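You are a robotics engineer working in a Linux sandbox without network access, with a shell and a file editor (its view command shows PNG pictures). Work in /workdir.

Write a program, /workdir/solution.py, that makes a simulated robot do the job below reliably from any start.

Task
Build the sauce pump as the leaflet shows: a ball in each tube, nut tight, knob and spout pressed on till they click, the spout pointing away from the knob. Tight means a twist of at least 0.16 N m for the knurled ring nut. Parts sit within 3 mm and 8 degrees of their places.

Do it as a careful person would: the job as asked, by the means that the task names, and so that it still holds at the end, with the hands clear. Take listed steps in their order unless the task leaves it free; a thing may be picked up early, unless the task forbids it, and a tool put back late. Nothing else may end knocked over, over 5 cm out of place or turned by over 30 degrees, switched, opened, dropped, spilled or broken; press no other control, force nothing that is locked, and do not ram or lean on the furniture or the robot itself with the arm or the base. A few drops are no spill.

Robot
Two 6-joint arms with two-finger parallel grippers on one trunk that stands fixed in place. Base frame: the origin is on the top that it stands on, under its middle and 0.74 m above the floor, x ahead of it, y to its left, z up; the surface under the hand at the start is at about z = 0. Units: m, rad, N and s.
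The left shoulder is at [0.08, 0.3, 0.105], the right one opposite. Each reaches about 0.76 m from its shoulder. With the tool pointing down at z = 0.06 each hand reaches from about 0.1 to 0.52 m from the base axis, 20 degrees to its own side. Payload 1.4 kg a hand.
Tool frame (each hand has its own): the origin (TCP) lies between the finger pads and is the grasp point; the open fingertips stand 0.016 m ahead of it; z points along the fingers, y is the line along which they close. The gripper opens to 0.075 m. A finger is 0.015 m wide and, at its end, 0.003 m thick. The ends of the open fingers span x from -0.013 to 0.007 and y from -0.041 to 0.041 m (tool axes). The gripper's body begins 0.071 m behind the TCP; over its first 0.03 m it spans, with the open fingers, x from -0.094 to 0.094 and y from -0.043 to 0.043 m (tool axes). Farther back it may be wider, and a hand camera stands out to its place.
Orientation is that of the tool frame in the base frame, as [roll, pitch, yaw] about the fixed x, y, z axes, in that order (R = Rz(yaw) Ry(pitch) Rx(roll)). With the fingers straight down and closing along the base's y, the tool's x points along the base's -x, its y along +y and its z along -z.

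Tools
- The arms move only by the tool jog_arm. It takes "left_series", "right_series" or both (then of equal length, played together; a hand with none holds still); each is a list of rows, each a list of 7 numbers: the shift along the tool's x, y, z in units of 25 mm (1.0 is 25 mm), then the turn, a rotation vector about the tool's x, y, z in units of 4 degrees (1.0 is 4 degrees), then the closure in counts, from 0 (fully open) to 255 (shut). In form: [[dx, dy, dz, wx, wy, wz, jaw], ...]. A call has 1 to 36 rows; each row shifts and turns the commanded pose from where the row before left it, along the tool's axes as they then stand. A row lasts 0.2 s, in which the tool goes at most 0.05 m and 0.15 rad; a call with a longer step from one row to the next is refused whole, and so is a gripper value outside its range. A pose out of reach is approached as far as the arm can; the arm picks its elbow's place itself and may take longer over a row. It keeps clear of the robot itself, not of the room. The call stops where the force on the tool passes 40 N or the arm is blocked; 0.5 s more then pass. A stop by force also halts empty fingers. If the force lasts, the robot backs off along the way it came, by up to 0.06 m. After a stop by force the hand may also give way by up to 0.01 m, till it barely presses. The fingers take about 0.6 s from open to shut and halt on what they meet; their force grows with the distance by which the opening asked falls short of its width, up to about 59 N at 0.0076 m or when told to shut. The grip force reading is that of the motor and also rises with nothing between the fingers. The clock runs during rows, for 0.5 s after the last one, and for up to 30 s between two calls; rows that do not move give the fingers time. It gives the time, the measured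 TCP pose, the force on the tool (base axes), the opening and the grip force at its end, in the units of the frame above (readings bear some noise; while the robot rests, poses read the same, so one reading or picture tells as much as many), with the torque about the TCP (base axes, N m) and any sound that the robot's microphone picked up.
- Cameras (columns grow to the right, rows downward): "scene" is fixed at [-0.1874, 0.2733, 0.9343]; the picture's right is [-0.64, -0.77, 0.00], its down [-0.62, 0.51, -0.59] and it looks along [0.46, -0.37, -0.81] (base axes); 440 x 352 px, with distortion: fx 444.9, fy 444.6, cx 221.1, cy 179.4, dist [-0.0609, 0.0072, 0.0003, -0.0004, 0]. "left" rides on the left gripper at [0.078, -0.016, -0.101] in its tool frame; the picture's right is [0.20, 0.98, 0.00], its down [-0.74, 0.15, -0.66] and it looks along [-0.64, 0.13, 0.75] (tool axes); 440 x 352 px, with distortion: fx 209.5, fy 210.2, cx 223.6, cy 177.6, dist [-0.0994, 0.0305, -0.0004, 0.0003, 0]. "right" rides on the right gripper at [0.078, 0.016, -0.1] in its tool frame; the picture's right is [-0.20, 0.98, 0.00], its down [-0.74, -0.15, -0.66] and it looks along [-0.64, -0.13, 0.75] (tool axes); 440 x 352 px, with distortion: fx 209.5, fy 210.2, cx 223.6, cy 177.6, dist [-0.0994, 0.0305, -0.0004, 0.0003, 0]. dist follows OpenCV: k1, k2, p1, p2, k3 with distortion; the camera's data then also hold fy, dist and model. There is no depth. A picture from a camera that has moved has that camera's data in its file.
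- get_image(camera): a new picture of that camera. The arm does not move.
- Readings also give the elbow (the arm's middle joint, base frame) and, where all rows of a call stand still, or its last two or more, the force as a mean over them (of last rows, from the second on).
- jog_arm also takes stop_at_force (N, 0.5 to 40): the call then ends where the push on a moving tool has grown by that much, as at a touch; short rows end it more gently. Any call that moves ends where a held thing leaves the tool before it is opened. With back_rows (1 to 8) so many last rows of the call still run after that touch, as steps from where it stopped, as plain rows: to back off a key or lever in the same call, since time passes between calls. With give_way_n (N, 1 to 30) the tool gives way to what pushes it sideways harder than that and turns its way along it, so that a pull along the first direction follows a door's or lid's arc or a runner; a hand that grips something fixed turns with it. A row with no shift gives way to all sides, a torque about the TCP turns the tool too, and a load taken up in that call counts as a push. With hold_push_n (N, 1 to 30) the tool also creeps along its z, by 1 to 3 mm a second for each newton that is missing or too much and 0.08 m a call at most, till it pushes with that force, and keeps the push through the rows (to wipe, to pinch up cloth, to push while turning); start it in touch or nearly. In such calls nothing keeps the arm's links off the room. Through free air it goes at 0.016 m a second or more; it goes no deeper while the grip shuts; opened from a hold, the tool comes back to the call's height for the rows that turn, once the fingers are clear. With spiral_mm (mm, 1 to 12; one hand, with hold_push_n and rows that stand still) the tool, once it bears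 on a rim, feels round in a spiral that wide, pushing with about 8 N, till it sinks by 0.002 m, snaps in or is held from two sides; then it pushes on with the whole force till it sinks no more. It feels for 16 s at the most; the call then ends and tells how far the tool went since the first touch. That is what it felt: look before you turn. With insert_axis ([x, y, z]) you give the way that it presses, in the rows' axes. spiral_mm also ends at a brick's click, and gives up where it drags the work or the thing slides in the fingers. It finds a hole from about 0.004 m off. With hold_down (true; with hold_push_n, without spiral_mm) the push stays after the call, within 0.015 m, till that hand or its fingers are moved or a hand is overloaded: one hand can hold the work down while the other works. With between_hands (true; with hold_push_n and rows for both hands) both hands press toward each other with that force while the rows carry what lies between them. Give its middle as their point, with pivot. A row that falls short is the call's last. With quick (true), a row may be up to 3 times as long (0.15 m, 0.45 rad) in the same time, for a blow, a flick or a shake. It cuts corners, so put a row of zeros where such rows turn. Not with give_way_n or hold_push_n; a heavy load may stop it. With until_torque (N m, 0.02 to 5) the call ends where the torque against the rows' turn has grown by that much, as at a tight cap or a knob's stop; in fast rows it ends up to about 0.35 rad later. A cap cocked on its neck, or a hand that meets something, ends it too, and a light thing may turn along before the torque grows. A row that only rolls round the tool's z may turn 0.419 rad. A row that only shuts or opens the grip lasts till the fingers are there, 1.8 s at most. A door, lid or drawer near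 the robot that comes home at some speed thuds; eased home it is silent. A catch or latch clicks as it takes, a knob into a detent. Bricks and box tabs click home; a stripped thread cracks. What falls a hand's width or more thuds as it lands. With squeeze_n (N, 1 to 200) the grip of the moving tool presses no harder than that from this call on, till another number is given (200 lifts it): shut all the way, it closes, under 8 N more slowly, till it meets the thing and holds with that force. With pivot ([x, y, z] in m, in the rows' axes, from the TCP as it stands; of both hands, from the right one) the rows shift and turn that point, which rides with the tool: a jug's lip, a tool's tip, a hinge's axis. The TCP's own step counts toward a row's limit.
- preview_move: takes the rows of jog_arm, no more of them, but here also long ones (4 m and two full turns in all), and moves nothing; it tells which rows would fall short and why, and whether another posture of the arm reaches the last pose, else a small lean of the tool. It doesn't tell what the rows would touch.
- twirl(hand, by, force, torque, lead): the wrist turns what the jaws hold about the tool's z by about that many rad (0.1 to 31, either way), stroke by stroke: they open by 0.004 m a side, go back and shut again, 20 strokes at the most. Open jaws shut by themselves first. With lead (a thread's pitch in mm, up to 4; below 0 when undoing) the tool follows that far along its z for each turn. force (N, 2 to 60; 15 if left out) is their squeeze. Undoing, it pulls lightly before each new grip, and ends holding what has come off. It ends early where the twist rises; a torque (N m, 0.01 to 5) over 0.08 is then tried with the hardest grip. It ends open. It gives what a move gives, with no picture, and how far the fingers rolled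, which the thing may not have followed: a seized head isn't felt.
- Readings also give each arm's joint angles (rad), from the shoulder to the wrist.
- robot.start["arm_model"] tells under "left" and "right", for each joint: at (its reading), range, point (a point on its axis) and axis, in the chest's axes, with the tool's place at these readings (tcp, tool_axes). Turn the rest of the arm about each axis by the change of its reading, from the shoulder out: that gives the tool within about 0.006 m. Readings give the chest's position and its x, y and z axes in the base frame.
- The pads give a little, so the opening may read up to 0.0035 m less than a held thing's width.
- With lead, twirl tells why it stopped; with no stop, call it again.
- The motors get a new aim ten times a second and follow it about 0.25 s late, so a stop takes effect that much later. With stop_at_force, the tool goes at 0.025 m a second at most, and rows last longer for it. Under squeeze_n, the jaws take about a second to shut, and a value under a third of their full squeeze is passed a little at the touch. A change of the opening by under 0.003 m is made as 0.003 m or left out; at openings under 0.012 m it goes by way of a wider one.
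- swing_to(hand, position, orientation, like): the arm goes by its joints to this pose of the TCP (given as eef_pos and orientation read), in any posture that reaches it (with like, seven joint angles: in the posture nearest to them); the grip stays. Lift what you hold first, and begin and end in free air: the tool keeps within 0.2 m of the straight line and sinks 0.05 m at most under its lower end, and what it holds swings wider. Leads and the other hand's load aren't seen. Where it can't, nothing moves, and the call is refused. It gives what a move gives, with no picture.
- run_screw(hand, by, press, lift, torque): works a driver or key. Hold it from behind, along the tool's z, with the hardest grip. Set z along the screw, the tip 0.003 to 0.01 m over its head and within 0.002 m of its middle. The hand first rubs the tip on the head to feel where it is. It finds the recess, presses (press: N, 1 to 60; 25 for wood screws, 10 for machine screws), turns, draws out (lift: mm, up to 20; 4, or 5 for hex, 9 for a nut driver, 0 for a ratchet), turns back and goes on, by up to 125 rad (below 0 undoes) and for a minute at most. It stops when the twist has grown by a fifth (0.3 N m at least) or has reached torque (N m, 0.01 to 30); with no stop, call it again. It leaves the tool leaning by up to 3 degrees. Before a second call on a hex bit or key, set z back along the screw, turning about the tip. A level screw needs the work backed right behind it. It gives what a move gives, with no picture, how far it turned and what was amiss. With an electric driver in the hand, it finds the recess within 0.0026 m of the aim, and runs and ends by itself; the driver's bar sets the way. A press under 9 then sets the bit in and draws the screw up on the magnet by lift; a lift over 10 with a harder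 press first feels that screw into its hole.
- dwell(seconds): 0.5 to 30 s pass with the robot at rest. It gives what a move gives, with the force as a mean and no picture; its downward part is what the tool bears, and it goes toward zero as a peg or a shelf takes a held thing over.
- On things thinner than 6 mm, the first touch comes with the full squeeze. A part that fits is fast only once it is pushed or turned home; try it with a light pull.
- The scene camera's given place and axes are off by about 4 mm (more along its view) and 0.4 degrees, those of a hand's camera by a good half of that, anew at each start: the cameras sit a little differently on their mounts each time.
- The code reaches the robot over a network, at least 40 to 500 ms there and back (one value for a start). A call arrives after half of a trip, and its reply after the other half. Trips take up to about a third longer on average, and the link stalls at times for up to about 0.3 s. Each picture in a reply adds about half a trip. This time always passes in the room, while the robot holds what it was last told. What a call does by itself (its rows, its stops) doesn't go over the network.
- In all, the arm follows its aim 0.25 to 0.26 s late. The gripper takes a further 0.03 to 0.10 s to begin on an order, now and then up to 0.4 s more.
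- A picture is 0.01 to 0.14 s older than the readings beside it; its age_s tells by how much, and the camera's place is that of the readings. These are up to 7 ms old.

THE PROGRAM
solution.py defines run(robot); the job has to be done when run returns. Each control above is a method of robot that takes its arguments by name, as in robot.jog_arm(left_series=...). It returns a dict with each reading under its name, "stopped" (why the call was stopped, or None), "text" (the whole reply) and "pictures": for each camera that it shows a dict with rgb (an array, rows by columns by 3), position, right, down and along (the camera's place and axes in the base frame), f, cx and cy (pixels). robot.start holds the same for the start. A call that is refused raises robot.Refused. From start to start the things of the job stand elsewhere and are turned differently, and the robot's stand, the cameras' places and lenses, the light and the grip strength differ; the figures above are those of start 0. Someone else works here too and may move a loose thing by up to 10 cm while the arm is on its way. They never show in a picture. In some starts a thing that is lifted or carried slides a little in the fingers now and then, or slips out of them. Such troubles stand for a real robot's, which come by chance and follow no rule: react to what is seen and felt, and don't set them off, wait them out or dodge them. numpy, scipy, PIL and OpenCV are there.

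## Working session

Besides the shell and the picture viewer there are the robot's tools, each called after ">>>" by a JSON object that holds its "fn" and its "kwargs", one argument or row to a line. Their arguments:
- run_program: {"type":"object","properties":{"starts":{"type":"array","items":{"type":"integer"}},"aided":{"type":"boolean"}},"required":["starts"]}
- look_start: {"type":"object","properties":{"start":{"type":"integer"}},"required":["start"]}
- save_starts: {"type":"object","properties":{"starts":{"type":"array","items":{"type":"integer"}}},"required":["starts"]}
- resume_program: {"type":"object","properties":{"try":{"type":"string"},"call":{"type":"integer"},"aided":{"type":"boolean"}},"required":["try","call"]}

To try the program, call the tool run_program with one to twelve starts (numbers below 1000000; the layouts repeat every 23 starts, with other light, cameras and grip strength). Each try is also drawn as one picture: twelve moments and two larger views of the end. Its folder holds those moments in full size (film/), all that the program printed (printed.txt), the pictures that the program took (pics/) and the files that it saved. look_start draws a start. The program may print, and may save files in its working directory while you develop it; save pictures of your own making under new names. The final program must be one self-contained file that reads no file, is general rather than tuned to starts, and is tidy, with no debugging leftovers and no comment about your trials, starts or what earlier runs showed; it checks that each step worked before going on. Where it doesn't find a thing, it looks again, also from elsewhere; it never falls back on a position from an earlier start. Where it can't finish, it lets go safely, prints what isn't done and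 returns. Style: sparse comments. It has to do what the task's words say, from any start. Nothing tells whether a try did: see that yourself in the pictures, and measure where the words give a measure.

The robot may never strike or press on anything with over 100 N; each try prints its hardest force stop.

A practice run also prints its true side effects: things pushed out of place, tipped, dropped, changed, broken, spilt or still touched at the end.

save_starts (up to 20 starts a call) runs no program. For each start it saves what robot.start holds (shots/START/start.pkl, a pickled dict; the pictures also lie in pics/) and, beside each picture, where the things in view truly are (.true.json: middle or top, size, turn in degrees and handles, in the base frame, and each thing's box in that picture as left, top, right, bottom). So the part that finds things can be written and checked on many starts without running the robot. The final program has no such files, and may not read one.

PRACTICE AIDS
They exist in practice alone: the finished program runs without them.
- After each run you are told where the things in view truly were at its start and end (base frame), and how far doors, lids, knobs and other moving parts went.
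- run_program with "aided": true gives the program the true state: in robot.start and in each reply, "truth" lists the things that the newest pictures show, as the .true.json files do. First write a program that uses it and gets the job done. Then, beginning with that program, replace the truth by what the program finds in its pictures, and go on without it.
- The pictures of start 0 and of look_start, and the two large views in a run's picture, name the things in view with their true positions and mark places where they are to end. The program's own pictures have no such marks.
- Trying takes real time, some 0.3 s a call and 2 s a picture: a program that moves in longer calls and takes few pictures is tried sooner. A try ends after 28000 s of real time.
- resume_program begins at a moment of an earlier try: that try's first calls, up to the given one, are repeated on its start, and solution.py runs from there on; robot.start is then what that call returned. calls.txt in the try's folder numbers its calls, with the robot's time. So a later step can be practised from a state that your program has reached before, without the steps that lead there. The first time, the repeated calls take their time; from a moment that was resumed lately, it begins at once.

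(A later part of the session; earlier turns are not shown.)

```bash
cd /workdir; cat src/40_arm.py src/50_view.py
```

```text
# ---------------------------------------------------------------- the arms

LINKS = np.array([0.02, 0.264, 0.245, 0.06, 0.074, 0.1663, 0.044])
LOW = np.array([-2.583, -1.535, 0.035, -1.535, 0.035, -2.059])
HIGH = np.array([3.019, 2.059, 3.054, 1.535, 3.106, 2.059])
STIFFNESS = np.array([80.0, 80, 80, 10, 10, 10])
FRICTION = np.array([5, 6, 9, -7, -6.5, 6.5]) / 1000  # as lag in rad; the signs make a shake cancel at the tool
SHAKE = np.geomspace(3.5, 1.5, 7) * (-1) ** np.arange(7)
SWEEP = np.array([0.4, 0.45, 0.4, 0.25, 0.2, 0.1])  # roughly how far the hand goes per rad of each joint
OPEN = 0.075

# How far the true arm may be from its readings. The last two change as it moves.
DOUBTS = dict(zero=[0.01, 0.015, 0.02, 0.06, 0.025, 0.035], flex=[0.002, 0.003, 0.01], play=[0.002] * 3 + [0.005] * 3,
              links=[0.0015] * 7, base=[0.02] * 3 + [0.015] * 3, mount=[0.002] * 3 + [0.003] * 3,
              drift=[0.002] * 3 + [0.003] * 3, slack=[0.001] * 3 + [0.003] * 3)
DOUBT = np.concatenate(list(DOUBTS.values()))
SLOT = {name: slice(end - len(v), end)
        for (name, v), end in zip(DOUBTS.items(), np.cumsum([len(v) for v in DOUBTS.values()]))}

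# Sections of a finger from its root to its tip: z, back and front x, thickness, gap to the pad's plane.
FINGER = np.array([[-66, -50, 13, 20, 3], [-55, -41, 7.8, 23.3, 3.5], [-18, -30.5, 7.8, 7.7, 0], [16, -7, 5.2, 2.3, 0]])


def finger_rings(swell):
    rings = capped([np.array([[f + swell, g, z], [f + swell, t + swell, z], [b - swell, min(t, 8) + swell, z],
                              [b - swell, 0, z]]) + [0, 0, swell] for z, b, f, t, g in FINGER])
    return rings, (rings * [1, -1, 1])[:, ::-1]


def finger_balls():
    balls = []
    for z in (14.5, 11, 7, 3, -1, -6, -11, -17, -24, -32, -41, -51, -60):
        back, front, thick = (np.interp(z, FINGER[:, 0], FINGER[:, k]) for k in (1, 2, 3))
        r = max(thick / 2, 1.5)
        back = min(back, np.interp(z, [-58, -38, -18, 10], [-94, -58, -33, -11]))  # with the web behind the finger
        balls += [(x, r, z, r) for x in np.linspace(back + r, front - r, int((front - back) / (2 * r + 1)) + 1)]
    return np.array(balls) / 1000


FINGER_RINGS, FINGER_BALLS = finger_rings(0), finger_balls()
FINGERS, STOUT_FINGERS = ([Shape([rings]) for rings in finger_rings(swell)] for swell in (0, 1.2))
PALM = Shape([block((-94, -45, -104), (4, 45, -66)), block((-78, -34, -205), (-10, 34, -104)),
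              block((4, -32, -125), (94, 32, -88))])
PALM_BALLS = np.array([(x, y, z, 9) for x, y, z in grid(np.linspace(-87, -1, 6), np.linspace(-36, 36, 5), [-77, -95])
                       if z > -80 or abs(y) > 30 or abs(x + 44) > 40]
                      + [(-44, 0, z, 37) for z in (-120, -145, -170)]
                      + [(x, 0, -118, 12) for x in (5, 25, 45, 65)]) / 1000
LIMB = Shape([block((-36, -36, -30), (36, 36, 290))])


def chain(side, q, links=LINKS):
    """The frames of upper arm, forearm, wrist and tool at the joint angles q."""
    q, L = np.moveaxis(q, -1, 0), np.moveaxis(links, -1, 0)
    upper = shift(0.06, 0.3 * side, 0.105) @ about(2, -side * q[0]) @ shift(L[0]) @ about(1, q[1])
    fore = upper @ shift(z=L[1]) @ about(1, q[2])
    wrist = fore @ shift(-L[3], 0, L[2]) @ about(1, q[3])
    hand = wrist @ shift(z=L[4]) @ about(0, -side * (q[4] - np.pi / 2)) @ about(2, -side * q[5])
    return upper, fore, wrist, hand @ shift(L[6], 0, L[5])


def joints(side, T):
    """The joint angles at which the tool reads T; nan where it is out of reach."""
    w = put(T, np.array([-LINKS[6], 0, -LINKS[5]])) - [0.06, 0.3 * side, 0.105]
    heading = np.arctan2(w[..., 1], w[..., 0])
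    M = about(2, -heading) @ T
    pitch = (np.arctan2(M[..., 0, 2], M[..., 2, 2]) + np.pi / 4) % (2 * np.pi) - np.pi / 4
    swing = -np.arcsin(np.clip(M[..., 1, 2], -1, 1))
    roll = yaw(about(0, -swing) @ about(1, -pitch) @ M)
    x, h = size(w[..., :2]) - LINKS[0] - LINKS[4] * np.sin(pitch), w[..., 2] - LINKS[4] * np.cos(pitch)
    a, b = LINKS[1], np.hypot(LINKS[2], LINKS[3])
    bend = (x * x + h * h - a * a - b * b) / (2 * a * b)
    bend = np.arccos(np.where(abs(bend) < 1, bend, np.nan))
    q2 = np.arctan2(x, h) - np.arctan2(b * np.sin(bend), a + b * np.cos(bend))
    q3 = bend + np.arctan2(LINKS[3], LINKS[2])
    return np.stack([-side * heading, q2, q3, pitch - q2 - q3, np.pi / 2 - side * swing, -side * roll], -1)


def leeway(q):
    """How far the joints are from their stops, a straight elbow, a folded wrist and a wrist over the shoulder."""
    room = np.minimum(q - LOW - [0, 0, 0.45, 0, 0.3, 0], HIGH - q - [0, 0, 0.2, 0, 0.3, 0]).min(-1)
    room = np.minimum(room, 2.68 - abs(q[..., 4] - np.pi / 2 - q[..., 5]))
    pitch = np.cumsum(q[..., 1:4], -1)
    out = np.sin(pitch) @ LINKS[[1, 2, 4]] - LINKS[3] * np.cos(pitch[..., 1])
    return np.nan_to_num(np.minimum(room, 6 * (out - 0.015)), nan=-1.0)


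def weight_torques(q):
    wrist = 1.5 * np.sin(q[..., 1:4].sum(-1)) * np.sin(q[..., 4])
    fore = q[..., 1] + q[..., 2]
    elbow = wrist + 4.6 * np.sin(fore) - 1.1 * np.cos(fore)
    return np.stack([elbow + 8 * np.sin(q[..., 1]), elbow, wrist], -1)


def seen_pose(picture):
    axes = np.c_[picture["right"], picture["down"], picture["along"]]
    return pose(picture["position"], Rotation.from_matrix(axes).as_matrix())


class Arm:
    """One arm: its calibration, and a drive that makes up for the friction and softness of its joints."""

    def __init__(self, robot, name):
        self.robot, self.name, self.side = robot, name, 1.0 if name == "left" else -1.0
        self.errors = np.zeros(len(DOUBT))
        self.way, self.bias, self.travelled = np.zeros(6), np.zeros(6), np.zeros(6)
        self.held, self.jaw, self.heard, self.q = None, 0.0, "", None
        self.read(robot.start)
        self.goal = self.aim = self.q
        self.trail, self.mishaps = [], []
        self.aim_known, self.usable, self.parked, self.first_view = False, False, False, None
        self.mount = inv(chain(self.side, self.q)[3]) @ seen_pose(robot.start["pictures"][name])

    def read(self, reply):
        turn = Rotation.from_euler("xyz", reply[self.name + "_orientation"]).as_matrix()
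        self.now_at(joints(self.side, pose(reply[self.name + "_eef_pos"], turn)))
        self.width, self.twist = reply[self.name + "_gripper_width"], reply[self.name + "_wrist_torque"][2]
        self.posture = list(reply[self.name + "_joint angles"])
        self.listen(reply)

    def listen(self, reply):
        self.heard += " ".join(line for line in reply["text"].splitlines() if line.startswith("heard"))

    def now_at(self, q):
        if self.q is not None:
            self.travelled += abs(q - self.q)
            self.way = np.clip(self.way + (q - self.q) / 0.005, -1, 1)
        self.q = q

    def frames(self, q, errors=None, way=0.0):
        e = self.errors if errors is None else errors
        true = q + e[..., SLOT["zero"]] + e[..., SLOT["drift"]] + e[..., SLOT["slack"]] + e[..., SLOT["play"]] * way
        true[..., 1:4] += e[..., SLOT["flex"]] * weight_torques(q)
        foot = shift(0.06, 0.3 * self.side)
        base = nudge(foot, e[..., SLOT["base"]]) @ inv(foot)
        return [base @ T for T in chain(self.side, true, LINKS + e[..., SLOT["links"]])]

    def tool(self, errors=None):
        return self.frames(self.q, errors, self.way)[3]

    def eye(self, errors=None):
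        """The camera in the tool frame."""
        return nudge(self.mount, (self.errors if errors is None else errors)[..., SLOT["mount"]])

    def solve(self, T, exact=True, way=0.0):
        """The joint readings at which the tool truly is at T."""
        foot = shift(0.06, 0.3 * self.side)
        rough = foot @ inv(nudge(foot, self.errors[SLOT["base"]]))
        want = joints(self.side, rough @ T)
        q = want - self.errors[SLOT["zero"]]
        for _ in range(2 * exact):
            q = q + want - joints(self.side, rough @ self.frames(q, way=way)[3])
        return q

    def balls(self, q, opening):
        """Spheres that cover the arm at the joint readings q: centres, radii and how many belong to the fingers."""
        upper, fore, wrist, tool = self.frames(q)
        along = np.linspace(0, 1, 7)[:, None]
        groups = [(tool @ shift(y=opening / 2), FINGER_BALLS), (tool @ shift(y=-opening / 2), FINGER_BALLS * [1, -1, 1, 1]),
                  (tool, np.vstack([PALM_BALLS, [*put(self.mount, -0.009 * UP), 0.021]])),
                  (wrist, np.array([[-0.055, 0, 0.065, 0.046], [0, 0, 0, 0.04], [0, 0, 0.04, 0.036], [0.045, 0, 0.074, 0.04]])),
                  (fore, along * [0, 0, 0.24, -0.008] + [-0.058, 0, -0.01, 0.046]),
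                  (upper, along * [0, 0, 0.264, 0] + [0, 0, 0, 0.048])]
        centres = np.concatenate([put(T, b[:, :3]) for T, b in groups], -2)
        return centres, np.concatenate([b[:, 3] for _, b in groups]), 2 * len(FINGER_BALLS)

    def opening(self):
        return OPEN * (1 - self.jaw / 255)

    def load(self):
        return None if self.held is None else put(self.held.T, self.held.kind.hull)

    def fingers(self, shapes=FINGERS):
        return [(shape, shift(y=sign * self.width / 2)) for shape, sign in zip(shapes, (1, -1))]

    def solids(self):
        upper, fore, _, tool = self.frames(self.q, way=self.way)
        return ([(shape, tool @ T) for shape, T in self.fingers(STOUT_FINGERS)]
                + [(PALM, tool), (LIMB, upper), (LIMB, fore @ shift(-0.055))])

    def effort(self, q, force, point):
        """How far the joints' aims must lead for a force at a point of the tool frame."""
        P = put(chain(self.side, q[..., None, :] + np.vstack([np.zeros(6), np.eye(6) * 1e-5]))[3], point)
        return ((P[..., 1:, :] - P[..., :1, :]) * np.asarray(force)[..., None, :]).sum(-1) / 1e-5 / STIFFNESS

    def sag(self, q):
        if self.held is None:
            return self.bias
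        kind = self.held.kind
        return self.bias + self.effort(q, UP * 9.8 * kind.mass, put(self.held.T, kind.shape.middle))

    def synchronise(self):
        """Learns the commanded pose, if it is in doubt, by naming one. That is refused too near the robot itself."""
        if not self.aim_known:
            self.bias = np.zeros(6)
            T = chain(self.side, self.q + self.sag(self.q))[3]
            angles = Rotation.from_matrix(T[:3, :3]).as_euler("xyz").tolist()
            with contextlib.suppress(self.robot.Refused):
                self.read(self.robot.swing_to(hand=self.name, position=T[:3, 3].tolist(), orientation=angles, like=self.posture))
                self.aim, self.goal, self.aim_known = joints(self.side, T), self.q, True

    def send(self, aims, **options):
        aims = np.vstack([self.aim, np.clip(aims, LOW + 0.005, HIGH - 0.005)])
        T = chain(self.side, aims)[3]
        step = gap(T[:-1], T[1:])
        pieces = np.maximum(size(step[:, :3]) / 0.046, size(step[:, 3:]) / 0.14).astype(int) + 1
        aims = np.vstack([aims[:1]] + [np.linspace(a, b, n + 1)[1:] for a, b, n in zip(aims, aims[1:], pieces)])
        T = chain(self.side, aims)[3]
        rows = gap(np.eye(4), inv(T[:-1]) @ T[1:]) / np.repeat([0.025, np.radians(4)], 3)
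        rows = np.c_[rows, np.full(len(rows), self.jaw)]
        for first in range(0, len(rows), 36):
            reply = self.robot.jog_arm(**{self.name + "_series": rows[first:first + 36].tolist()}, **options)
            self.read(reply)
            if reply["stopped"] or ("out of reach" in reply["text"] and abs(step).max() > 1e-6):
                self.goal = self.aim = self.q
                self.aim_known = False
                raise Trouble(f"the {self.name} arm {reply['stopped'] or 'fell short'}")
        self.aim = aims[-1]

    def drive(self, path, lead=0.0, shake=0.0, settle=False):
        """Goes through the joint readings of path, one a row. A shake frees the joints of their friction."""
        path = np.atleast_2d(path)
        if shake:
            extra = np.outer((-1) ** np.arange(len(path)), FRICTION) * shake
        else:
            extra = np.clip(np.diff(path, axis=0, prepend=self.goal[None]) / 0.001, -1, 1) * abs(FRICTION)
        aims = path + self.sag(path) + lead
        end = aims[-1] + np.outer(np.r_[SHAKE, 0] if settle else [0], FRICTION)
        self.goal = path[-1]
        self.trail.append(path)
        self.send(np.vstack([aims + extra, end if settle or shake else aims[-1] + extra[-1]]))
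        if settle or shake:
            self.way = self.way / 2
            self.travelled += 0.005

    def line(self, T, step=0.012, start=None):
        """The joint readings that take the tool straight to T."""
        start = self.frames(self.goal)[3] if start is None else start
        x = gap(start, T)
        n = int(max(size(x[:3]), size(x[3:]) * 0.15) / step) + 1
        path = self.solve(nudge(start, np.linspace(0, 1, n + 1)[1:, None] * x))
        if (leeway(path) < -0.02).any():
            raise Trouble(f"the {self.name} arm does not reach")
        return path

    def reach(self, T, tolerance=0.001, step=0.012):
        """Goes straight to T, in free air, and makes up for what the joints fall short."""
        self.drive(self.line(T, step), settle=True)
        for _ in range(3):
            short = self.solve(T, way=self.way) - self.q
            if size(gap(self.tool(), T)[:3]) < tolerance:
                break
            if size(gap(self.frames(self.q)[3], self.frames(self.q + self.bias + short)[3])[:3]) > 0.02:
                raise Trouble(f"the {self.name} hand meets something")
            self.bias = self.bias + 0.7 * short
            self.drive(self.goal, settle=True)

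    def retrace(self):
        """Backs out to where the last long move ended."""
        path, self.trail = np.vstack([self.q] + self.trail)[:0:-1], []
        if len(path):
            away = size((path - self.q) * SWEEP)
            path = path[np.flatnonzero(away < away.min() + 0.004)[-1]:]
            self.bias = self.bias / 2
            self.drive(np.vstack([path[2:-1:2], path[-1]]))
        self.trail = []
        self.synchronise()

    def set_jaw(self, opening, squeeze=None):
        self.jaw = float(np.clip(255 * (1 - opening / OPEN), 0, 255))
        self.send(np.tile(self.aim, (1 if squeeze is None else 2, 1)), **({"squeeze_n": squeeze} if squeeze else {}))


# ---------------------------------------------------------------- pictures

ROWS = 250  # the gripper fills the rest of the picture
TAN = np.array([0.23, -0.09])  # how much redder and bluer than the table the board and the crock are


def pick(image, uv):
    flat = np.asarray(uv, np.float32).reshape(-1, 2)
    padded = np.resize(flat, (-(-len(flat) // 500) * 500, 2)).reshape(-1, 500, 2)
    values = cv2.remap(image, padded, None, cv2.INTER_LINEAR)
    return values.reshape(padded.size // 2, -1)[:len(flat)].reshape(*uv.shape[:-1], -1)


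def doubled(n):
    """A direction without its sign."""
    return np.stack([n[..., 0] ** 2 - n[..., 1] ** 2, 2 * n[..., 0] * n[..., 1]], -1)


def chroma(rgb):
    tone = np.log(rgb.astype(np.float32) + 8)
    return tone - tone[..., 1:2] * np.float32([1, 0, 1])


def oddness(tone, light, sample):
    """In standard deviations, how far each pixel's colour is from those of the sample, under the light round it."""
    X = np.dstack([tone, light])[sample][::1 + sample.sum() // 4000]
    if len(X) < 60:
        return np.full(sample.shape, np.inf, np.float32)
    middle, S = np.median(X, 0), np.diag([0.06, 0.4, 0.06, 0.4]) ** 2
    for _ in range(3):
        usual = X[((X - middle) @ np.linalg.inv(S) * (X - middle)).sum(1) < 9]
        middle, S = usual.mean(0), np.cov(usual.T) * 1.2 + np.diag([0.008, 0.07, 0.008, 0.02]) ** 2
    shade, slope = np.minimum(light - middle[3], 0.3), S[3, :3] / S[3, 3]
    S, slope[1] = S[:3, :3] - np.outer(slope, S[3, :3]), 1
    off = np.float32(tone - middle[:3] - shade[..., None] * slope)
    return np.sqrt(np.einsum("ijk,ijk->ij", off @ np.float32(np.linalg.inv(S)), off) / (1 + 3 * shade ** 2))


class View:
    """A picture of a hand camera. T is the camera's pose: x right, y down, z ahead."""

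    def __init__(self, picture, arm, others):
        self.rgb = np.array(picture["rgb"][:ROWS], np.uint8)
        self.f = np.array([picture["f"], picture.get("fy", picture["f"])])
        self.c = np.array([picture["cx"], picture["cy"]])
        self.k = np.asarray(picture.get("dist", np.zeros(5)), float)
        self.arm, self.q, self.way, self.others = arm, arm.q, arm.way, others
        self.T = arm.tool() @ arm.eye()
        self.fingers, self.shares = arm.fingers(), {}
        self.matte = np.zeros(self.rgb.shape[:2], np.uint8)
        self.mask_fingers()

    def part_from_ground(self, table, board):
        """Sets the matte: how surely each pixel shows neither the table nor the board."""
        tone = chroma(cv2.GaussianBlur(self.rgb, (0, 0), 0.8))
        light, hue = np.log(cv2.medianBlur(self.rgb[..., 1].copy(), 45) + np.float32(8)), (tone - table)[..., ::2]
        whole, slab, top = masks = np.zeros((3, *self.free.shape), np.uint8)
        height = BOARD.points[:, 2]
        for mask, part in zip(masks, (height < 1, height < 0.0101, abs(height - 0.01) < 1e-4)):
            self.cover(mask, put(inv(self.T) @ board, BOARD.points[part]), 1)
        whole, slab = (cv2.dilate(mask, np.ones((5, 5))) > 0 for mask in (whole, slab))
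        top = cv2.erode(top, np.ones((5, 5))) > 0
        odd = np.where(top, np.inf, oddness(tone, light, self.free & ~whole & (size(hue) < 0.1)))
        if whole.any():
            wood = oddness(tone, light, self.free & top & (size(hue - TAN) < 0.15))
            mixed = size(hue - np.clip(hue @ TAN / (TAN @ TAN), 0, 1.3)[..., None] * TAN) / 0.025
            odd = np.min([odd, np.where(whole, wood, np.inf), np.where(slab & ~top, mixed, np.inf)], 0)
        self.matte = np.uint8(np.clip((odd - 2.5) / 3, 0, 1) * 255)

    def mask_fingers(self, rim=7):
        taken = np.ones(self.rgb.shape[:2], np.uint8)
        taken[3:-2, 4:-3] = 0
        for shape, T in self.fingers:
            self.cover(taken, put(inv(self.arm.eye()) @ T, shape.P), rim, 1.4)
        self.free = taken == 0

    def cover(self, mask, P, rim, beyond=3.0):
        """Marks the hull of the points P, given in the camera's frame."""
        uv = self.lens(P[P[:, 2] > 0.01])
        uv = uv[(abs(uv - self.c) < beyond * self.c).all(1)]
        if len(uv):
            hull = cv2.convexHull(np.round(uv).astype(np.int32))
            cv2.fillConvexPoly(mask, hull, 1)
            cv2.polylines(mask, [hull], True, 1, rim)

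    @functools.lru_cache(8)
    def slopes(self, layer):
        """Gradients and grain of a layer of the picture.

        "fine": as it is; "coarse": without thin lines; "filled": without the gaps between thin lines; or its "matte".
        """
        rgb = cv2.medianBlur(self.rgb, 5) if layer == "coarse" else self.rgb
        tone = np.dstack([self.matte / np.float32(900)] * 3) if layer == "matte" else np.log(rgb.astype(np.float32) + 25)
        if layer == "filled":
            tone = cv2.GaussianBlur(np.dstack([tone.mean(2), 4 * (tone[..., 0] - tone[..., 1])]), (0, 0), 0.8)
            disc = cv2.getStructuringElement(cv2.MORPH_ELLIPSE, (11, 11))
            tone = np.dstack([cv2.morphologyEx(tone, way, disc) for way in (cv2.MORPH_CLOSE, cv2.MORPH_OPEN)])
        tone = cv2.GaussianBlur(tone, (0, 0), 0.7 if layer in ("fine", "coarse") else 1.2)
        gx, gy = (cv2.Sobel(tone, -1, *d, scale=0.125) for d in ((1, 0), (0, 1)))
        return gx, gy, 3 * float(np.sqrt(np.percentile((gx * gx + gy * gy)[::3, ::3].sum(2), 35))) + 0.009

    def edge_field(self, layer="fine"):
        """Direction and clearness of the edge at each pixel."""
        gx, gy, grain = self.slopes(layer)
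        xx, yy, xy = (np.einsum("ijk,ijk->ij", a, b) for a, b in ((gx, gx), (gy, gy), (gx, gy)))
        return np.dstack([xx - yy, 2 * xy]) * (self.free / (xx + yy + grain ** 2))[..., None]

    def lens(self, Q):
        (k1, k2, p1, p2, _), (fx, fy), (cx, cy) = self.k.tolist(), self.f.tolist(), self.c.tolist()
        depth = np.maximum(Q[..., 2], 1e-3)
        x, y = Q[..., 0] / depth, Q[..., 1] / depth
        r2 = np.minimum(x * x + y * y, 4)
        bulge = 1 + (k1 + k2 * r2) * r2 + 2 * (p2 * x + p1 * y)
        return np.stack([(x * bulge + p2 * r2) * fx + cx, (y * bulge + p1 * r2) * fy + cy], -1)

    def rays(self, uv):
        matrix = np.array([[self.f[0], 0, self.c[0]], [0, self.f[1], self.c[1]], [0, 0, 1]])
        x = cv2.undistortPoints(np.array(uv, float)[:, None], matrix, self.k)[:, 0]
        return np.c_[x, np.ones(len(x))] @ self.T[:3, :3].T

    def project(self, P):
        return self.lens((P - self.T[:3, 3]) @ self.T[:3, :3])

    def sees(self, uv):
        h, w = self.free.shape
        return self.free[np.clip(uv[..., 1] + 0.5, 0, h - 1).astype(int), np.clip(uv[..., 0] + 0.5, 0, w - 1).astype(int)]

    def hidden(self, P, others):
        hidden = np.zeros(len(P), bool)
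        for shape, T in others:
            back = inv(T)
            hidden[~hidden] = shape.hides(put(back, self.T[:3, 3]), put(back, P[~hidden]))
        return hidden

    def visible_edges(self, shape, T, others):
        i = shape.edges(put(inv(T), self.T[:3, 3]))
        return i[~self.hidden(put(T, shape.P[i]), others + self.others)]

    def trace(self, shape, T, i):
        """For the edge points i: pixels, normals, lengths in pixels, and how a nudge moves them along the normals."""
        P = put(T, shape.P[i])
        uv = self.project(P)
        slope = (self.project(P[:, None] + np.eye(3) * 1e-5) - uv[:, None]) / 1e-5
        along = ((shape.tangent[i] @ T[:3, :3].T)[..., None] * slope).sum(1)
        n = unit(along[:, ::-1] * [-1, 1])
        g = (slope * n[:, None]).sum(2)
        return uv, n, np.minimum(size(along) * shape.length[i], 4), np.c_[g, np.cross(P - T[:3, 3], g)]

    def seek(self, uv, n, reach, layer):
        """Along each normal, the offset of the likeliest edge and how clear that is."""
        s = np.arange(-reach - 0.5, reach + 0.6, 0.5)
        spots = (uv[:, None] + s[None, :, None] * n[:, None]).astype(np.float32)
        gx, gy, grain = self.slopes(layer)
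        gx, gy = (cv2.remap(g, spots, None, cv2.INTER_CUBIC) for g in (gx, gy))
        across = ((gx * n[:, 0, None, None] + gy * n[:, 1, None, None]) ** 2).sum(2)
        along = (gx * gx + gy * gy).sum(2) - across
        e = np.sqrt(across)
        peak = (e[:, 1:-1] >= e[:, :-2]) & (e[:, 1:-1] > e[:, 2:]) & self.sees(spots[:, 1:-1])
        clear = (np.maximum(across - 3 * along, 0) / (across + grain ** 2))[:, 1:-1] * peak
        i, j = np.arange(len(uv)), (clear * e[:, 1:-1] ** 0.3 * np.exp(-(s[1:-1] / reach) ** 2)).argmax(1)
        a, b, c = e[i, j], e[i, j + 1], e[i, j + 2]
        return s[j + 1] + 0.25 * np.clip((a - c) / np.minimum(a - 2 * b + c, -1e-9), -1, 1), clear[i, j]

    def blob(self, uv, n, seen):
        """As seek does, for a small round thing that mirrors the table and so has no clear outline."""
        start = centre = (uv.min(0) + uv.max(0)) / 2
        radius = size(uv - centre).mean()
        disc = grid(*[np.linspace(-1.8, 1.8, 19)] * 2)
        for _ in range(4):
            spots = centre + disc * radius
            shown = self.sees(spots)
            matte = pick(self.matte, spots)[:, 0] / 255 * shown
            weight = matte * np.clip(1.4 - size(disc), 0, 0.5)
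            centre = centre + radius * weight @ disc / (weight.sum() + 1)
        clear = matte[size(disc) < 0.65].mean() - 0.7 * matte[size(disc) > 1.45].mean()
        clear = 0.7 * max(clear, 0) * shown[size(disc) < 1].mean() ** 3 * min(self.glint(centre, radius) / 0.25, 1)
        return n[seen] @ (centre - start), clear

    def glints(self):
        """How much each pixel outshines those round it."""
        tone = cv2.GaussianBlur(np.log(self.rgb[..., 1] + np.float32(12)), (0, 0), 0.6)
        return cv2.morphologyEx(tone, cv2.MORPH_TOPHAT, np.ones((5, 5)))

    def glint(self, centre, radius):
        disc = grid(*[np.arange(-16, 17)] * 2)
        return pick(self.glints, np.round(centre) + disc[size(disc) < 0.9 * radius + 1]).max()

    def evidence(self, shape, T, i, reach):
        """Linear equations for the nudge that fits the edge points i: slopes, offsets, weights, length in view."""
        uv, n, length, J = self.trace(shape, T, i)
        seen = self.sees(uv)
        if not seen.any():
            return J[seen], length[seen], length[seen], 0.0
        if shape.layer == "matte":
            offset, clear = self.blob(uv, n, seen)
        else:
            offset, clear = self.seek(uv[seen], n[seen], reach, shape.layer)
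        return J[seen], offset, clear * length[seen], length[seen].sum()

    def confirms(self, shape, T, i):
        """How many pixels of outline are found at the edge points i, and how many are in view."""
        _, offset, weight, length = self.evidence(shape, T, i, 2)
        return np.array([weight @ np.exp(-(offset / 1.5) ** 2), length])


def search(items, edges, S):
    """The nudges, within their covariance S, that lay the items' edge points best on the pictures' edges."""
    picked, metric, total = [], np.zeros_like(S), 1e-9
    for k, ((view, shape, T, _), i) in enumerate(zip(items, edges)):
        uv, n, length, J = view.trace(shape, T, i)
        seen = length * view.sees(uv)
        metric[6 * k:6 * k + 6, 6 * k:6 * k + 6] = J.T @ (J * seen[:, None])
        total += seen.sum()
        picked.append((shape.P[i], doubled(n), length * (abs(uv - view.c) < view.c + 30).all(1)))
    values, axes = np.linalg.eigh(S)
    root = axes * np.sqrt(np.maximum(values, 0))
    values, axes = np.linalg.eigh(root.T @ metric @ root / total)
    pixels, root = np.sqrt(values[values > 0.3]), root @ axes[:, values > 0.3]
    blur = size(pixels)
    if blur < 1.6:
        return np.zeros((len(items), 6)), blur
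    share = 260 / (sum(length.sum() for _, _, length in picked) + 1e-9)
    chosen = [RANDOM.random(len(length)) < length * share for _, _, length in picked]
    coarse = blur > 4 and any(shape.radius > 0.2 for _, shape, _, _ in items)
    sources = [(view, "coarse" if coarse else shape.layer) for view, shape, _, _ in items]
    fields = {source: source[0].edge_field(source[1]) for source in set(sources)}
    z = RANDOM.normal(0, 1.25, (3000 if blur > 8 else 800, len(pixels)))
    for sigma, keep in ((6, 60), (4, 40), (2.5, 25), (1.6, 12), (1.0, 1)):
        if sigma > 0.75 * blur + 0.5:
            continue
        blurred = {source: cv2.GaussianBlur(field, (0, 0), sigma) for source, field in fields.items()}
        x, score = (z @ root.T).reshape(len(z), -1, 6), np.zeros(len(z))
        for k, ((view, _, T, _), (P, want, length), i) in enumerate(zip(items, picked, chosen)):
            if i.any():
                uv = view.lens(put(inv(view.T) @ nudge(T, x[:, k]), P[i]))
                weight = np.maximum(length[i], 1 / share)[:, None] / total
                score += (pick(blurred[sources[k]], uv) * want[i] * weight).sum((1, 2)) * max(sigma, 1.5)
        best = z[np.argsort(0.006 * (z * z).sum(1) - score)[:keep]]
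        step = np.minimum(0.5 * sigma / pixels, 0.4)
        z = np.vstack([best, best[RANDOM.integers(keep, size=500)] + RANDOM.normal(0, step, (500, len(step)))])
    return (root @ z[0]).reshape(-1, 6), blur


def fit(items, S):
    """Fits items (view, shape, pose, what may hide it) whose nudges have the joint covariance S.

    Returns for each its nudge, information matrix and vector, the share of its outline found, that outline's length
    in pixels, and lastly how many pixels the search had to span.
    """
    n = len(items)
    edges = [view.visible_edges(shape, T, others) for view, shape, T, others in items]
    x, blur = search(items, edges, S)
    H, g, traced = np.zeros((n, 6, 6)), np.zeros((n, 6)), np.zeros((n, 6))
    levers = [lever(-T[:3, :3] @ shape.middle) for _, shape, T, _ in items]
    flaws = np.array([G @ np.diag(np.repeat([0.0003, 0.003], 3) ** 2) @ G.T for G in levers])
    for reach in (3, 2.5, 2, 1.5, 1.5) if blur > 0.8 else (2, 1.5, 1.5):
        rows = []
        for k, (view, shape, T, others) in enumerate(items):
            if size((x[k] - traced[k]) * np.repeat([1, 0.04], 3)) > 0.003:
                edges[k], traced[k] = view.visible_edges(shape, nudge(T, x[k]), others), x[k]
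            J, offset, weight, length = view.evidence(shape, nudge(T, x[k]), edges[k], reach)
            rows.append((J, offset + J @ x[k], weight, length))
        for _ in range(4):
            for k, (J, offset, weight, _) in enumerate(rows):
                w = 0.6 * weight / (1 + ((J @ x[k] - offset) * 2.5 / reach) ** 2) ** 2
                H[k], g[k] = J.T @ (J * w[:, None]), J.T @ (w * offset)
            damp = np.linalg.inv(np.eye(6) + H @ flaws)
            H, g = damp @ H, (damp @ g[..., None])[..., 0]
            x = (S @ np.linalg.solve(np.eye(6 * n) + block_diag(*H) @ S, g.ravel())).reshape(n, 6)
    found = np.array([(weight * np.exp(-(J @ y - offset) ** 2)).sum() for y, (J, offset, weight, _) in zip(x, rows)])
    length = np.array([row[3] for row in rows])
    return x, H, g, found / np.maximum(length, 1), length, blur
```

```bash
cd /workdir; cat src/60_belief.py src/70_room.py
```

```text
# ---------------------------------------------------------------- what is known

def doubt(T, spans, point=None):
    """The covariance of a nudge of T, from spans along and about the axes through a point."""
    G = np.eye(6) if point is None else lever(T[:3, 3] - point)
    return G @ np.diag(np.square(spans)) @ G.T


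def resting(across, turn=0.0):
    return [across, across, 0.0002, 0.002, 0.002, turn]


class Belief:
    """A Kalman filter over the errors of both arms and the poses of all things."""

    def __init__(self, robot):
        self.robot, self.things, self.built = robot, [], []
        self.arms = [Arm(robot, "left"), Arm(robot, "right")]
        self.slots = {arm: np.arange(len(DOUBT)) + k * len(DOUBT) for k, arm in enumerate(self.arms)}
        self.P = np.diag(np.tile(DOUBT, 2) ** 2)
        for arm in self.arms:
            self.update(self.arm_slopes(arm)[0][:3], np.eye(3) / 0.005 ** 2, np.zeros(3))
        self.unlearned = self.P.copy()

    def other(self, arm):
        return self.arms[arm is self.arms[0]]

    def add(self, kind, T, spans):
        thing = Thing(kind, T)
        self.slots[thing] = np.arange(6) + len(self.P)
        self.P = np.pad(self.P, (0, 6))
        self.things.append(thing)
        self.reset(thing, T, spans)
        return thing

    def reset(self, thing, T, spans, point=None):
        i = self.slots[thing]
        thing.T, self.P[i], self.P[:, i] = T, 0, 0
        self.P[np.ix_(i, i)] = doubt(T, spans, point)

    def loosen(self, things, spans, point=None):
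        """Allows for the things having moved as one."""
        point = things[0].T[:3, 3] if point is None else point
        i = np.concatenate([self.slots[t] for t in things])
        G = np.vstack([lever(t.T[:3, 3] - point) for t in things])
        self.P[np.ix_(i, i)] += G @ np.diag(np.square(spans)) @ G.T

    def snapshot(self):
        return self.P.copy(), [arm.errors.copy() for arm in self.arms], [thing.T for thing in self.things]

    def restore(self, snapshot):
        self.P, errors, poses = snapshot
        for arm, each in zip(self.arms, errors):
            arm.errors = each
        for thing, T in zip(self.things, poses):
            thing.T = T

    def age(self, arm):
        """The errors that go with an arm's posture fade as it moves."""
        for name, far in (("drift", size(arm.travelled) / 0.8), ("slack", arm.travelled / 0.006)):
            i, keep = self.slots[arm][SLOT[name]], np.exp(-far) * np.ones(6)
            arm.errors[SLOT[name]] *= keep
            self.P[i] *= keep[:, None]
            self.P[:, i] *= keep
            self.P[i, i] += (1 - keep ** 2) * DOUBT[SLOT[name]] ** 2
        arm.travelled = np.zeros(6)

    def arm_slopes(self, arm):
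        """How the state nudges an arm's tool and its camera."""
        errors = arm.errors + np.vstack([np.zeros(len(DOUBT)), np.eye(len(DOUBT)) * 1e-5])
        tool = arm.tool(errors)
        slopes = np.zeros((2, 6, len(self.P)))
        for A, T in zip(slopes, (tool, tool @ arm.eye(errors))):
            A[:, self.slots[arm]] = gap(T[0], T[1:]).T / 1e-5
        return slopes

    def slopes(self, thing):
        A = np.zeros((6, len(self.P)))
        if thing.hand is None:
            A[:, self.slots[thing]] = np.eye(6)
            return A
        R = thing.hand.tool()[:3, :3]
        A[:, self.slots[thing]] = np.kron(np.eye(2), R)
        return A + lever(R @ thing.T[:3, 3]) @ self.arm_slopes(thing.hand)[0]

    def update(self, A, H, g):
        cross = self.P @ A.T
        gain = cross @ np.linalg.inv(np.eye(len(A)) + H @ A @ cross)
        self.P -= gain @ H @ cross.T
        self.P = (self.P + self.P.T) / 2
        x = gain @ g
        for arm in self.arms:
            arm.errors += x[self.slots[arm]]
        for thing in self.things:
            step, axis = x[self.slots[thing]], thing.T[:3, 2] * thing.kind.lathed
            thing.T = nudge(thing.T, np.r_[step[:3], step[3:] - axis * (axis @ step[3:])])

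    def photograph(self, arm):
        reply = self.robot.get_image(camera=arm.name)
        picture = reply["pictures"][arm.name]
        arm.listen(reply)
        arm.now_at(joints(arm.side, seen_pose(picture) @ inv(arm.mount)))
        for each in self.arms:
            self.age(each)
        return View(picture, arm, self.other(arm).solids())

    def unlearn(self):
        self.P = np.pad(self.unlearned, (0, len(self.P) - len(self.unlearned)))
        for arm in self.arms:
            arm.errors = np.zeros(len(DOUBT))
            if arm.usable:
                self.sight_fingers(arm.first_view)

    def sight_fingers(self, view):
        """Finds from the fingers' outlines how the camera sits on its mount."""
        arm, camera = view.arm, view.T
        pair = Shape([put(shift(y=T[1, 3] * 1000), rings) for rings, (_, T) in zip(FINGER_RINGS, view.fingers)])
        pair.sharp[:] = False
        view.T, view.free, others, view.others = arm.eye(), np.ones_like(view.free), view.others, []
        view.free[ROWS - 16:] = False
        A = np.zeros((6, len(self.P)))
        A[:, self.slots[arm][SLOT["mount"]]] = -lever(-view.T[:3, 3])
        _, H, g, support, _, _ = fit([(view, pair, np.eye(4), [])], A @ self.P @ A.T)
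        if support[0] > 0.3:
            self.update(A, H[0], g[0])
        view.T, view.others = camera, others
        view.mask_fingers()

    def observe(self, view, things, sure=0):
        """Measures things in the arm's present view. Tells which are there and which are plainly not.

        If they are sure to be there, it takes the best of that many fits.
        """
        arm, solids = view.arm, {t: (t.kind.shape, t.where()) for t in self.things}
        view.T, view.found = arm.tool() @ arm.eye(), 0.0
        things = [t for t in things if view.sees(view.project(put(t.where(), t.kind.hull))).mean() > 0.1
                  and (t.kind is not SPRING or t.hand is None or arm.parked)  # what shows through the coils misleads
                  and size(t.where()[:3, 3] - view.T[:3, 3]) < 0.25 + 12 * t.kind.shape.radius]
        if not things:
            return {}
        camera = self.arm_slopes(arm)[1]
        A = np.array([self.slopes(t) - lever(t.where()[:3, 3] - view.T[:3, 3]) @ camera for t in things])
        items = [(view, *solids[t], [solids[other] for other in solids if other is not t]) for t in things]
        fits = [fit(items, np.vstack(A) @ self.P @ np.vstack(A).T) for _ in range(max(sure, 1))]
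        _, H, g, support, length, blur = max(fits, key=lambda each: (each[3] - 0.15) @ each[4])
        good = (support > [t.kind.least for t in things]) & (length > 20)
        if blur > 5 and not sure and (support * length)[good].sum() < 0.35 * length.sum() + 7 * blur:
            good[:] = False
        if good.any():
            self.update(np.vstack(A[good]), block_diag(*H[good]), g[good].ravel())
            view.T, view.found = arm.tool() @ arm.eye(), (support ** 2 * length)[good].sum()
        verdicts = {}
        for thing, ok, share, shown in zip(things, good, support, length):
            view.shares[thing] = share, shown
            middle, radius = put(thing.where(), thing.kind.shape.middle), thing.kind.shape.radius
            far = size(middle - view.T[:3, 3])
            plain = shown > min(850 * radius / far, 300) and far < 0.28 + 2 * radius
            if thing.kind is BALL:
                plain = plain and view.glint(view.project(middle), view.f[0] * radius / far) < 0.3
            if ok or (plain and share < 0.5 * thing.kind.least):
                verdicts[thing] = bool(ok)
        return verdicts

    def share(self, view, things):
        """How much of the things' outlines the view has confirmed, and their length in pixels."""
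        support, length = np.reshape([view.shares.get(thing, (0, 0)) for thing in things], (-1, 2)).T
        return support @ length / (length.sum() + 1e-9), length.sum()

    def refit(self, view, things, spans, point=None, margin=0.08, farthest=0.03):
        """Fits things anew as if they had moved as one, and keeps the outcome if it is clearly better."""
        before, kept, first, share = self.snapshot(), (dict(view.shares), view.T), things[0].T, self.share(view, things)[0]
        point = first[:3, 3] if point is None else point
        self.loosen(things, spans, point)
        found = any(self.observe(view, things, 1 if share > 0.5 else 3).values())
        moved = size(put(things[0].T @ inv(first), point) - point)
        if found and moved < farthest and self.share(view, things)[0] > max(share + 0.08, things[0].kind.least + margin):
            return True
        self.restore(before)
        view.shares, view.T = kept
        return False

    def review(self, views):
        """Measures all things in earlier views."""
        for view in views:
            arm = view.arm
            now = arm.q, arm.way
            arm.now_at(view.q)
            arm.way = view.way
            self.age(arm)
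            self.observe(view, self.things)
            arm.now_at(now[0])
            arm.way = now[1]

    def calibrate(self, views):
        """Fits the arms and the standing things anew to the views, in several orders, and keeps the best outcome."""
        outcomes, poses = [], [t.T for t in self.things]
        shown = np.array([sum(v.sees(v.project(put(t.T, t.kind.hull))).mean() for t in self.things) for v in views])
        for attempt in range(4):
            self.unlearn()
            for thing, T in zip(self.things, poses):
                self.reset(thing, T, resting(0.02, 0.07 * (not thing.kind.lathed)))
            order = [views[i] for i in np.argsort(-shown * RANDOM.uniform(1 - 0.3 * attempt, 1, len(views)))]
            self.review(order)
            self.review([view for view in order if not view.found] + order[:4])
            outcomes.append((sum(view.found for view in views), self.snapshot()))
        self.restore(max(outcomes, key=lambda outcome: outcome[0])[1])
        self.review(views)


# ---------------------------------------------------------------- moving about

TRUNK = np.array([[0, 0, 0.01, 0.056], [0, 0, 0.035, 0.058], [0, 0, 0.07, 0.048]]
                 + [[0.022 - 0.3 * z, 0, z, 0.024] for z in np.arange(0.1, 0.66, 0.02)]
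                 + [[-0.05, y * side, 0.02, 0.05] for y in (0.1, 0.15, 0.2, 0.25) for side in (-1, 1)]
                 + [[0.06, y + aside, 0.06 - 0.35 * abs(aside), 0.05] for y in (-0.3, 0.3) for aside in (-0.07, 0, 0.07)])
PARKING = (-0.4, 0, 0.4, 0.8)
TALLEST = 0.135


class Room(Belief):
    """Plans moves that keep clear of the things, the furniture and the robot."""

    def all_of(self, kind):
        return [t for t in self.things if t.kind is kind]

    def before_wall(self, P):
        """How far the points are in front of the leaflet's prop, behind which nothing is known."""
        room = np.ones(P.shape[:-1])
        for leaflet in self.all_of(LEAFLET):
            room = 0.09 - (P - leaflet.T[:3, 3]) @ leaflet.T[:3, 1]
        return room

    def ground(self, P, margin=0.006):
        height = np.zeros(P.shape[:-1])
        for board in self.all_of(BOARD):
            height += 0.01 * (abs((P - board.T[:3, 3]) @ board.T[:3, :2]) < np.add([0.12, 0.065], margin)).all(-1)
        return height

    def obstacles(self, arm, moved=None, parked=False):
        """A function that gives the clearance of the arm and its load at rows of joint readings.

        moved: other poses for some of the things, or None for those that are to be left out.
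        parked: whether the other arm will have been parked by then.
        """
        poses = {t: t.T for t in self.things if t.hand is None} | (moved or {})
        points = [put(T, t.kind.points) for t, T in poses.items() if T is not None]
        tree = cKDTree(np.vstack(points + [[[0, 0, -1]]]), balanced_tree=False)
        other = self.other(arm)
        posture = self.stance(other, PARKING[0]) if parked and other.usable and not other.parked else other.q
        spheres, sizes, n = other.balls(posture, other.width)
        robot = np.vstack([TRUNK, np.c_[spheres, np.maximum(sizes, 0.01) + 0.03][np.r_[:n:9, n:len(sizes)]]])
        robot_tree = cKDTree(robot[:, :3])

        def clearance(q, opening=None, load=None, floor=0.0, tips=0.0):
            """floor: a height to stay above. tips: how much nearer to the ground the fingers may come."""
            centres, radii, fingers = arm.balls(q, max(arm.width, arm.opening()) if opening is None else opening)
            is_finger = np.arange(len(radii)) < fingers
            radii = radii + 0.005 * ~is_finger + 0.002 * (is_finger & (radii > 0.006))
            upper_arm = size(centres[:, -7:, None] - centres[:, None, [0, fingers // 2, -19, -15]]).min(1)
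            shoulder = size(centres[:, :-14] - centres[:, -7:-6]) - radii[:-14] - 0.05
            folded = np.minimum((upper_arm - [0.08, 0.08, 0.08, 0.1]).min(1), shoulder.min(1))
            height = centres[..., 2] - np.maximum(self.ground(centres) - tips * is_finger, np.c_[floor] - tips)
            if load is not None:
                carried = put(arm.frames(q)[3], load)
                centres, radii = np.concatenate([carried, centres], 1), np.r_[np.full(len(load), 0.002), radii]
                height = np.c_[carried[..., 2] - 0.5 * np.c_[floor], height]
            room = np.minimum(tree.query(centres, distance_upper_bound=0.08)[0], self.before_wall(centres))
            far, i = robot_tree.query(centres[:, :-7], 2, distance_upper_bound=0.15)
            far = (far - np.r_[robot[:, 3], 0][i]).min(2) - 0.008
            room[:, :-7] = np.minimum(room[:, :-7], np.minimum(far, height[:, :-7]))
            return np.minimum((room - radii).min(1), folded)

        return clearance

    def route(self, arm, goal):
        """The corners of a short free way through random postures. Away from its ends it stays above all parts."""
        clearance, load = self.obstacles(arm), arm.load()
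        nodes = ends = np.array([arm.goal, goal])
        at_ends, tools = clearance(ends, load=load) - 0.002, arm.frames(ends)[3]
        lowest = put(tools, np.zeros((1, 3)) if load is None else load)[..., 2].min(1)

        def margins(q):
            """The clearance at each of the joint readings, unless their nearness to an end excuses it."""
            away = size((arm.frames(q)[3][:, None, :3, 3] - tools[:, :3, 3])[..., :2])
            room = clearance(q, load=load, floor=np.clip((lowest - 0.1 + 1.2 * away).min(1), 0, TALLEST - 0.01))
            room[room >= (at_ends + 0.15 * size((q[:, None] - ends) * SWEEP)).min(1)] = np.inf
            return np.where(leeway(q) > min(0.02, leeway(ends).min() - 0.01), room, -1)

        def least(a, b):
            q = np.linspace(a, b, int(size((b - a) * SWEEP) / 0.012) + 4)
            rough = margins(q[np.r_[2:len(q):7, -3]]).min()
            return rough if rough < 0.008 else margins(q).min()

        tested = {}
        for stray, margin in ((0, 0.018), (0.12, 0.018), (0.25, 0.015), (0.45, 0.012), (0.3, 0.009), (0.8, 0.009), (0.2, 0.004)):
            mix = np.clip(RANDOM.uniform(-0.4, 1.4, (90, 1)), 0, 1)
            q = ends[0] + mix * (ends[1] - ends[0]) + stray * RANDOM.normal([0, -0.9, 0, 0, 0, 0], 0.7, (90, 6))
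            if not stray:
                leaned = ends[:, None] - np.outer([0.12, 0.25, 0.45], [0, 1, 0, -0.2, 0, 0])
                steps = np.array([0.03, 0.07, 0.12])
                backed = np.hstack([shift(z=steps) @ tools[:, None], tools[:, None] @ shift(z=-steps[:2])])
                q = np.hstack([leaned, arm.solve(backed)]).reshape(-1, 6)
                q = q[np.isfinite(q).all(1)]
            nodes = np.vstack([nodes, q[margins(q) > margin][:18]])
            cost = size((nodes[:, None] - nodes) * SWEEP) + 0.03
            for (a, b), room in tested.items():
                cost[a, b] = cost[b, a] = cost[a, b] * (room > margin)
            for _ in range(130):
                before, way = dijkstra(cost, indices=0, return_predecessors=True)[1], [1]
                if before[1] < 0:
                    break
                while way[0]:
                    way.insert(0, before[way[0]])
                for a, b in sorted(zip(way, way[1:]), key=min):
                    if (a, b) not in tested:
                        tested[a, b] = least(nodes[a], nodes[b])
                    if tested[a, b] <= margin:
                        cost[a, b] = cost[b, a] = 0
                        break
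                else:
                    return nodes[way]
        raise Trouble(f"the {arm.name} arm finds no free way")

    def travel(self, arm, goal, settle=False):
        arm.aim_known &= abs(arm.bias).max() < 0.025
        arm.synchronise()
        corners, path = self.route(arm, goal), []
        speed = 1.0 if arm.held is None else 0.7
        for a, b in zip(corners, corners[1:]):
            rows = int(max(size((b - a) * SWEEP) / 0.05, size(b - a) / 0.15) / speed) + 1
            t = np.linspace(0, 1, rows + 2)[1:]
            path.append(a + np.outer(t - np.sin(2 * np.pi * t) / 14, b - a))
        arm.parked, arm.bias = False, arm.bias / 2
        arm.trail = []
        try:
            arm.drive(np.vstack(path), settle=settle)
        finally:
            arm.trail = [arm.goal[None]]
        arm.synchronise()

    def park(self, arm):
        if arm.usable and not arm.parked:
            q = np.array([self.stance(arm, heading) for heading in PARKING])
            self.travel(arm, q[self.first_clear(arm, q, 0.03) or 0])
            arm.parked = True

    def outlooks(self, arm, targets, near, far, n=1500):
        """Random joint readings that put one of the targets into the clear part of the picture, and the cameras."""
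        targets = targets[RANDOM.integers(len(targets), size=n)]
        heading = np.arctan2(targets[:, 1] - 0.3 * arm.side, targets[:, 0] - 0.06)
        a = RANDOM.uniform([-0.7, 1.6, -1, -2], [0.7, 3.3, 1, 2], (n, 4)).T
        camera = about(2, heading + a[0]) @ about(1, a[1]) @ about(0, a[2]) @ about(2, a[3]) @ arm.eye()
        spot = unit(RANDOM.uniform([-0.3, -0.6, 1], [0.3, -0.35, 1], (n, 3))) * RANDOM.uniform(near, far, (n, 1))
        camera[:, :3, 3] = targets - (camera[:, :3, :3] @ spot[..., None])[..., 0]
        q = arm.solve(camera @ inv(arm.eye()), exact=False)
        good = leeway(q) > 0.06
        return q[good], camera[good]

    def first_clear(self, arm, q, margin, floor=0.0):
        """The index of the first of the joint readings that has this margin, with the other arm parked."""
        clearance = self.obstacles(arm, parked=True)
        for first in range(0, min(len(q), 200), 20):
            good = np.flatnonzero(clearance(q[first:first + 20], load=arm.load(), floor=floor) > margin)
            if len(good):
                return first + good[0]
        return None

    def stance(self, arm, heading, tilt=0.45, reach=0.2, height=0.25):
        """A posture with the hand drawn in over the arm's foot; a positive heading is toward the middle."""
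        T = shift(0.06, 0.3 * arm.side) @ about(2, -arm.side * heading) @ shift(reach, 0, height) @ about(1, np.pi - tilt)
        return joints(arm.side, T)
```

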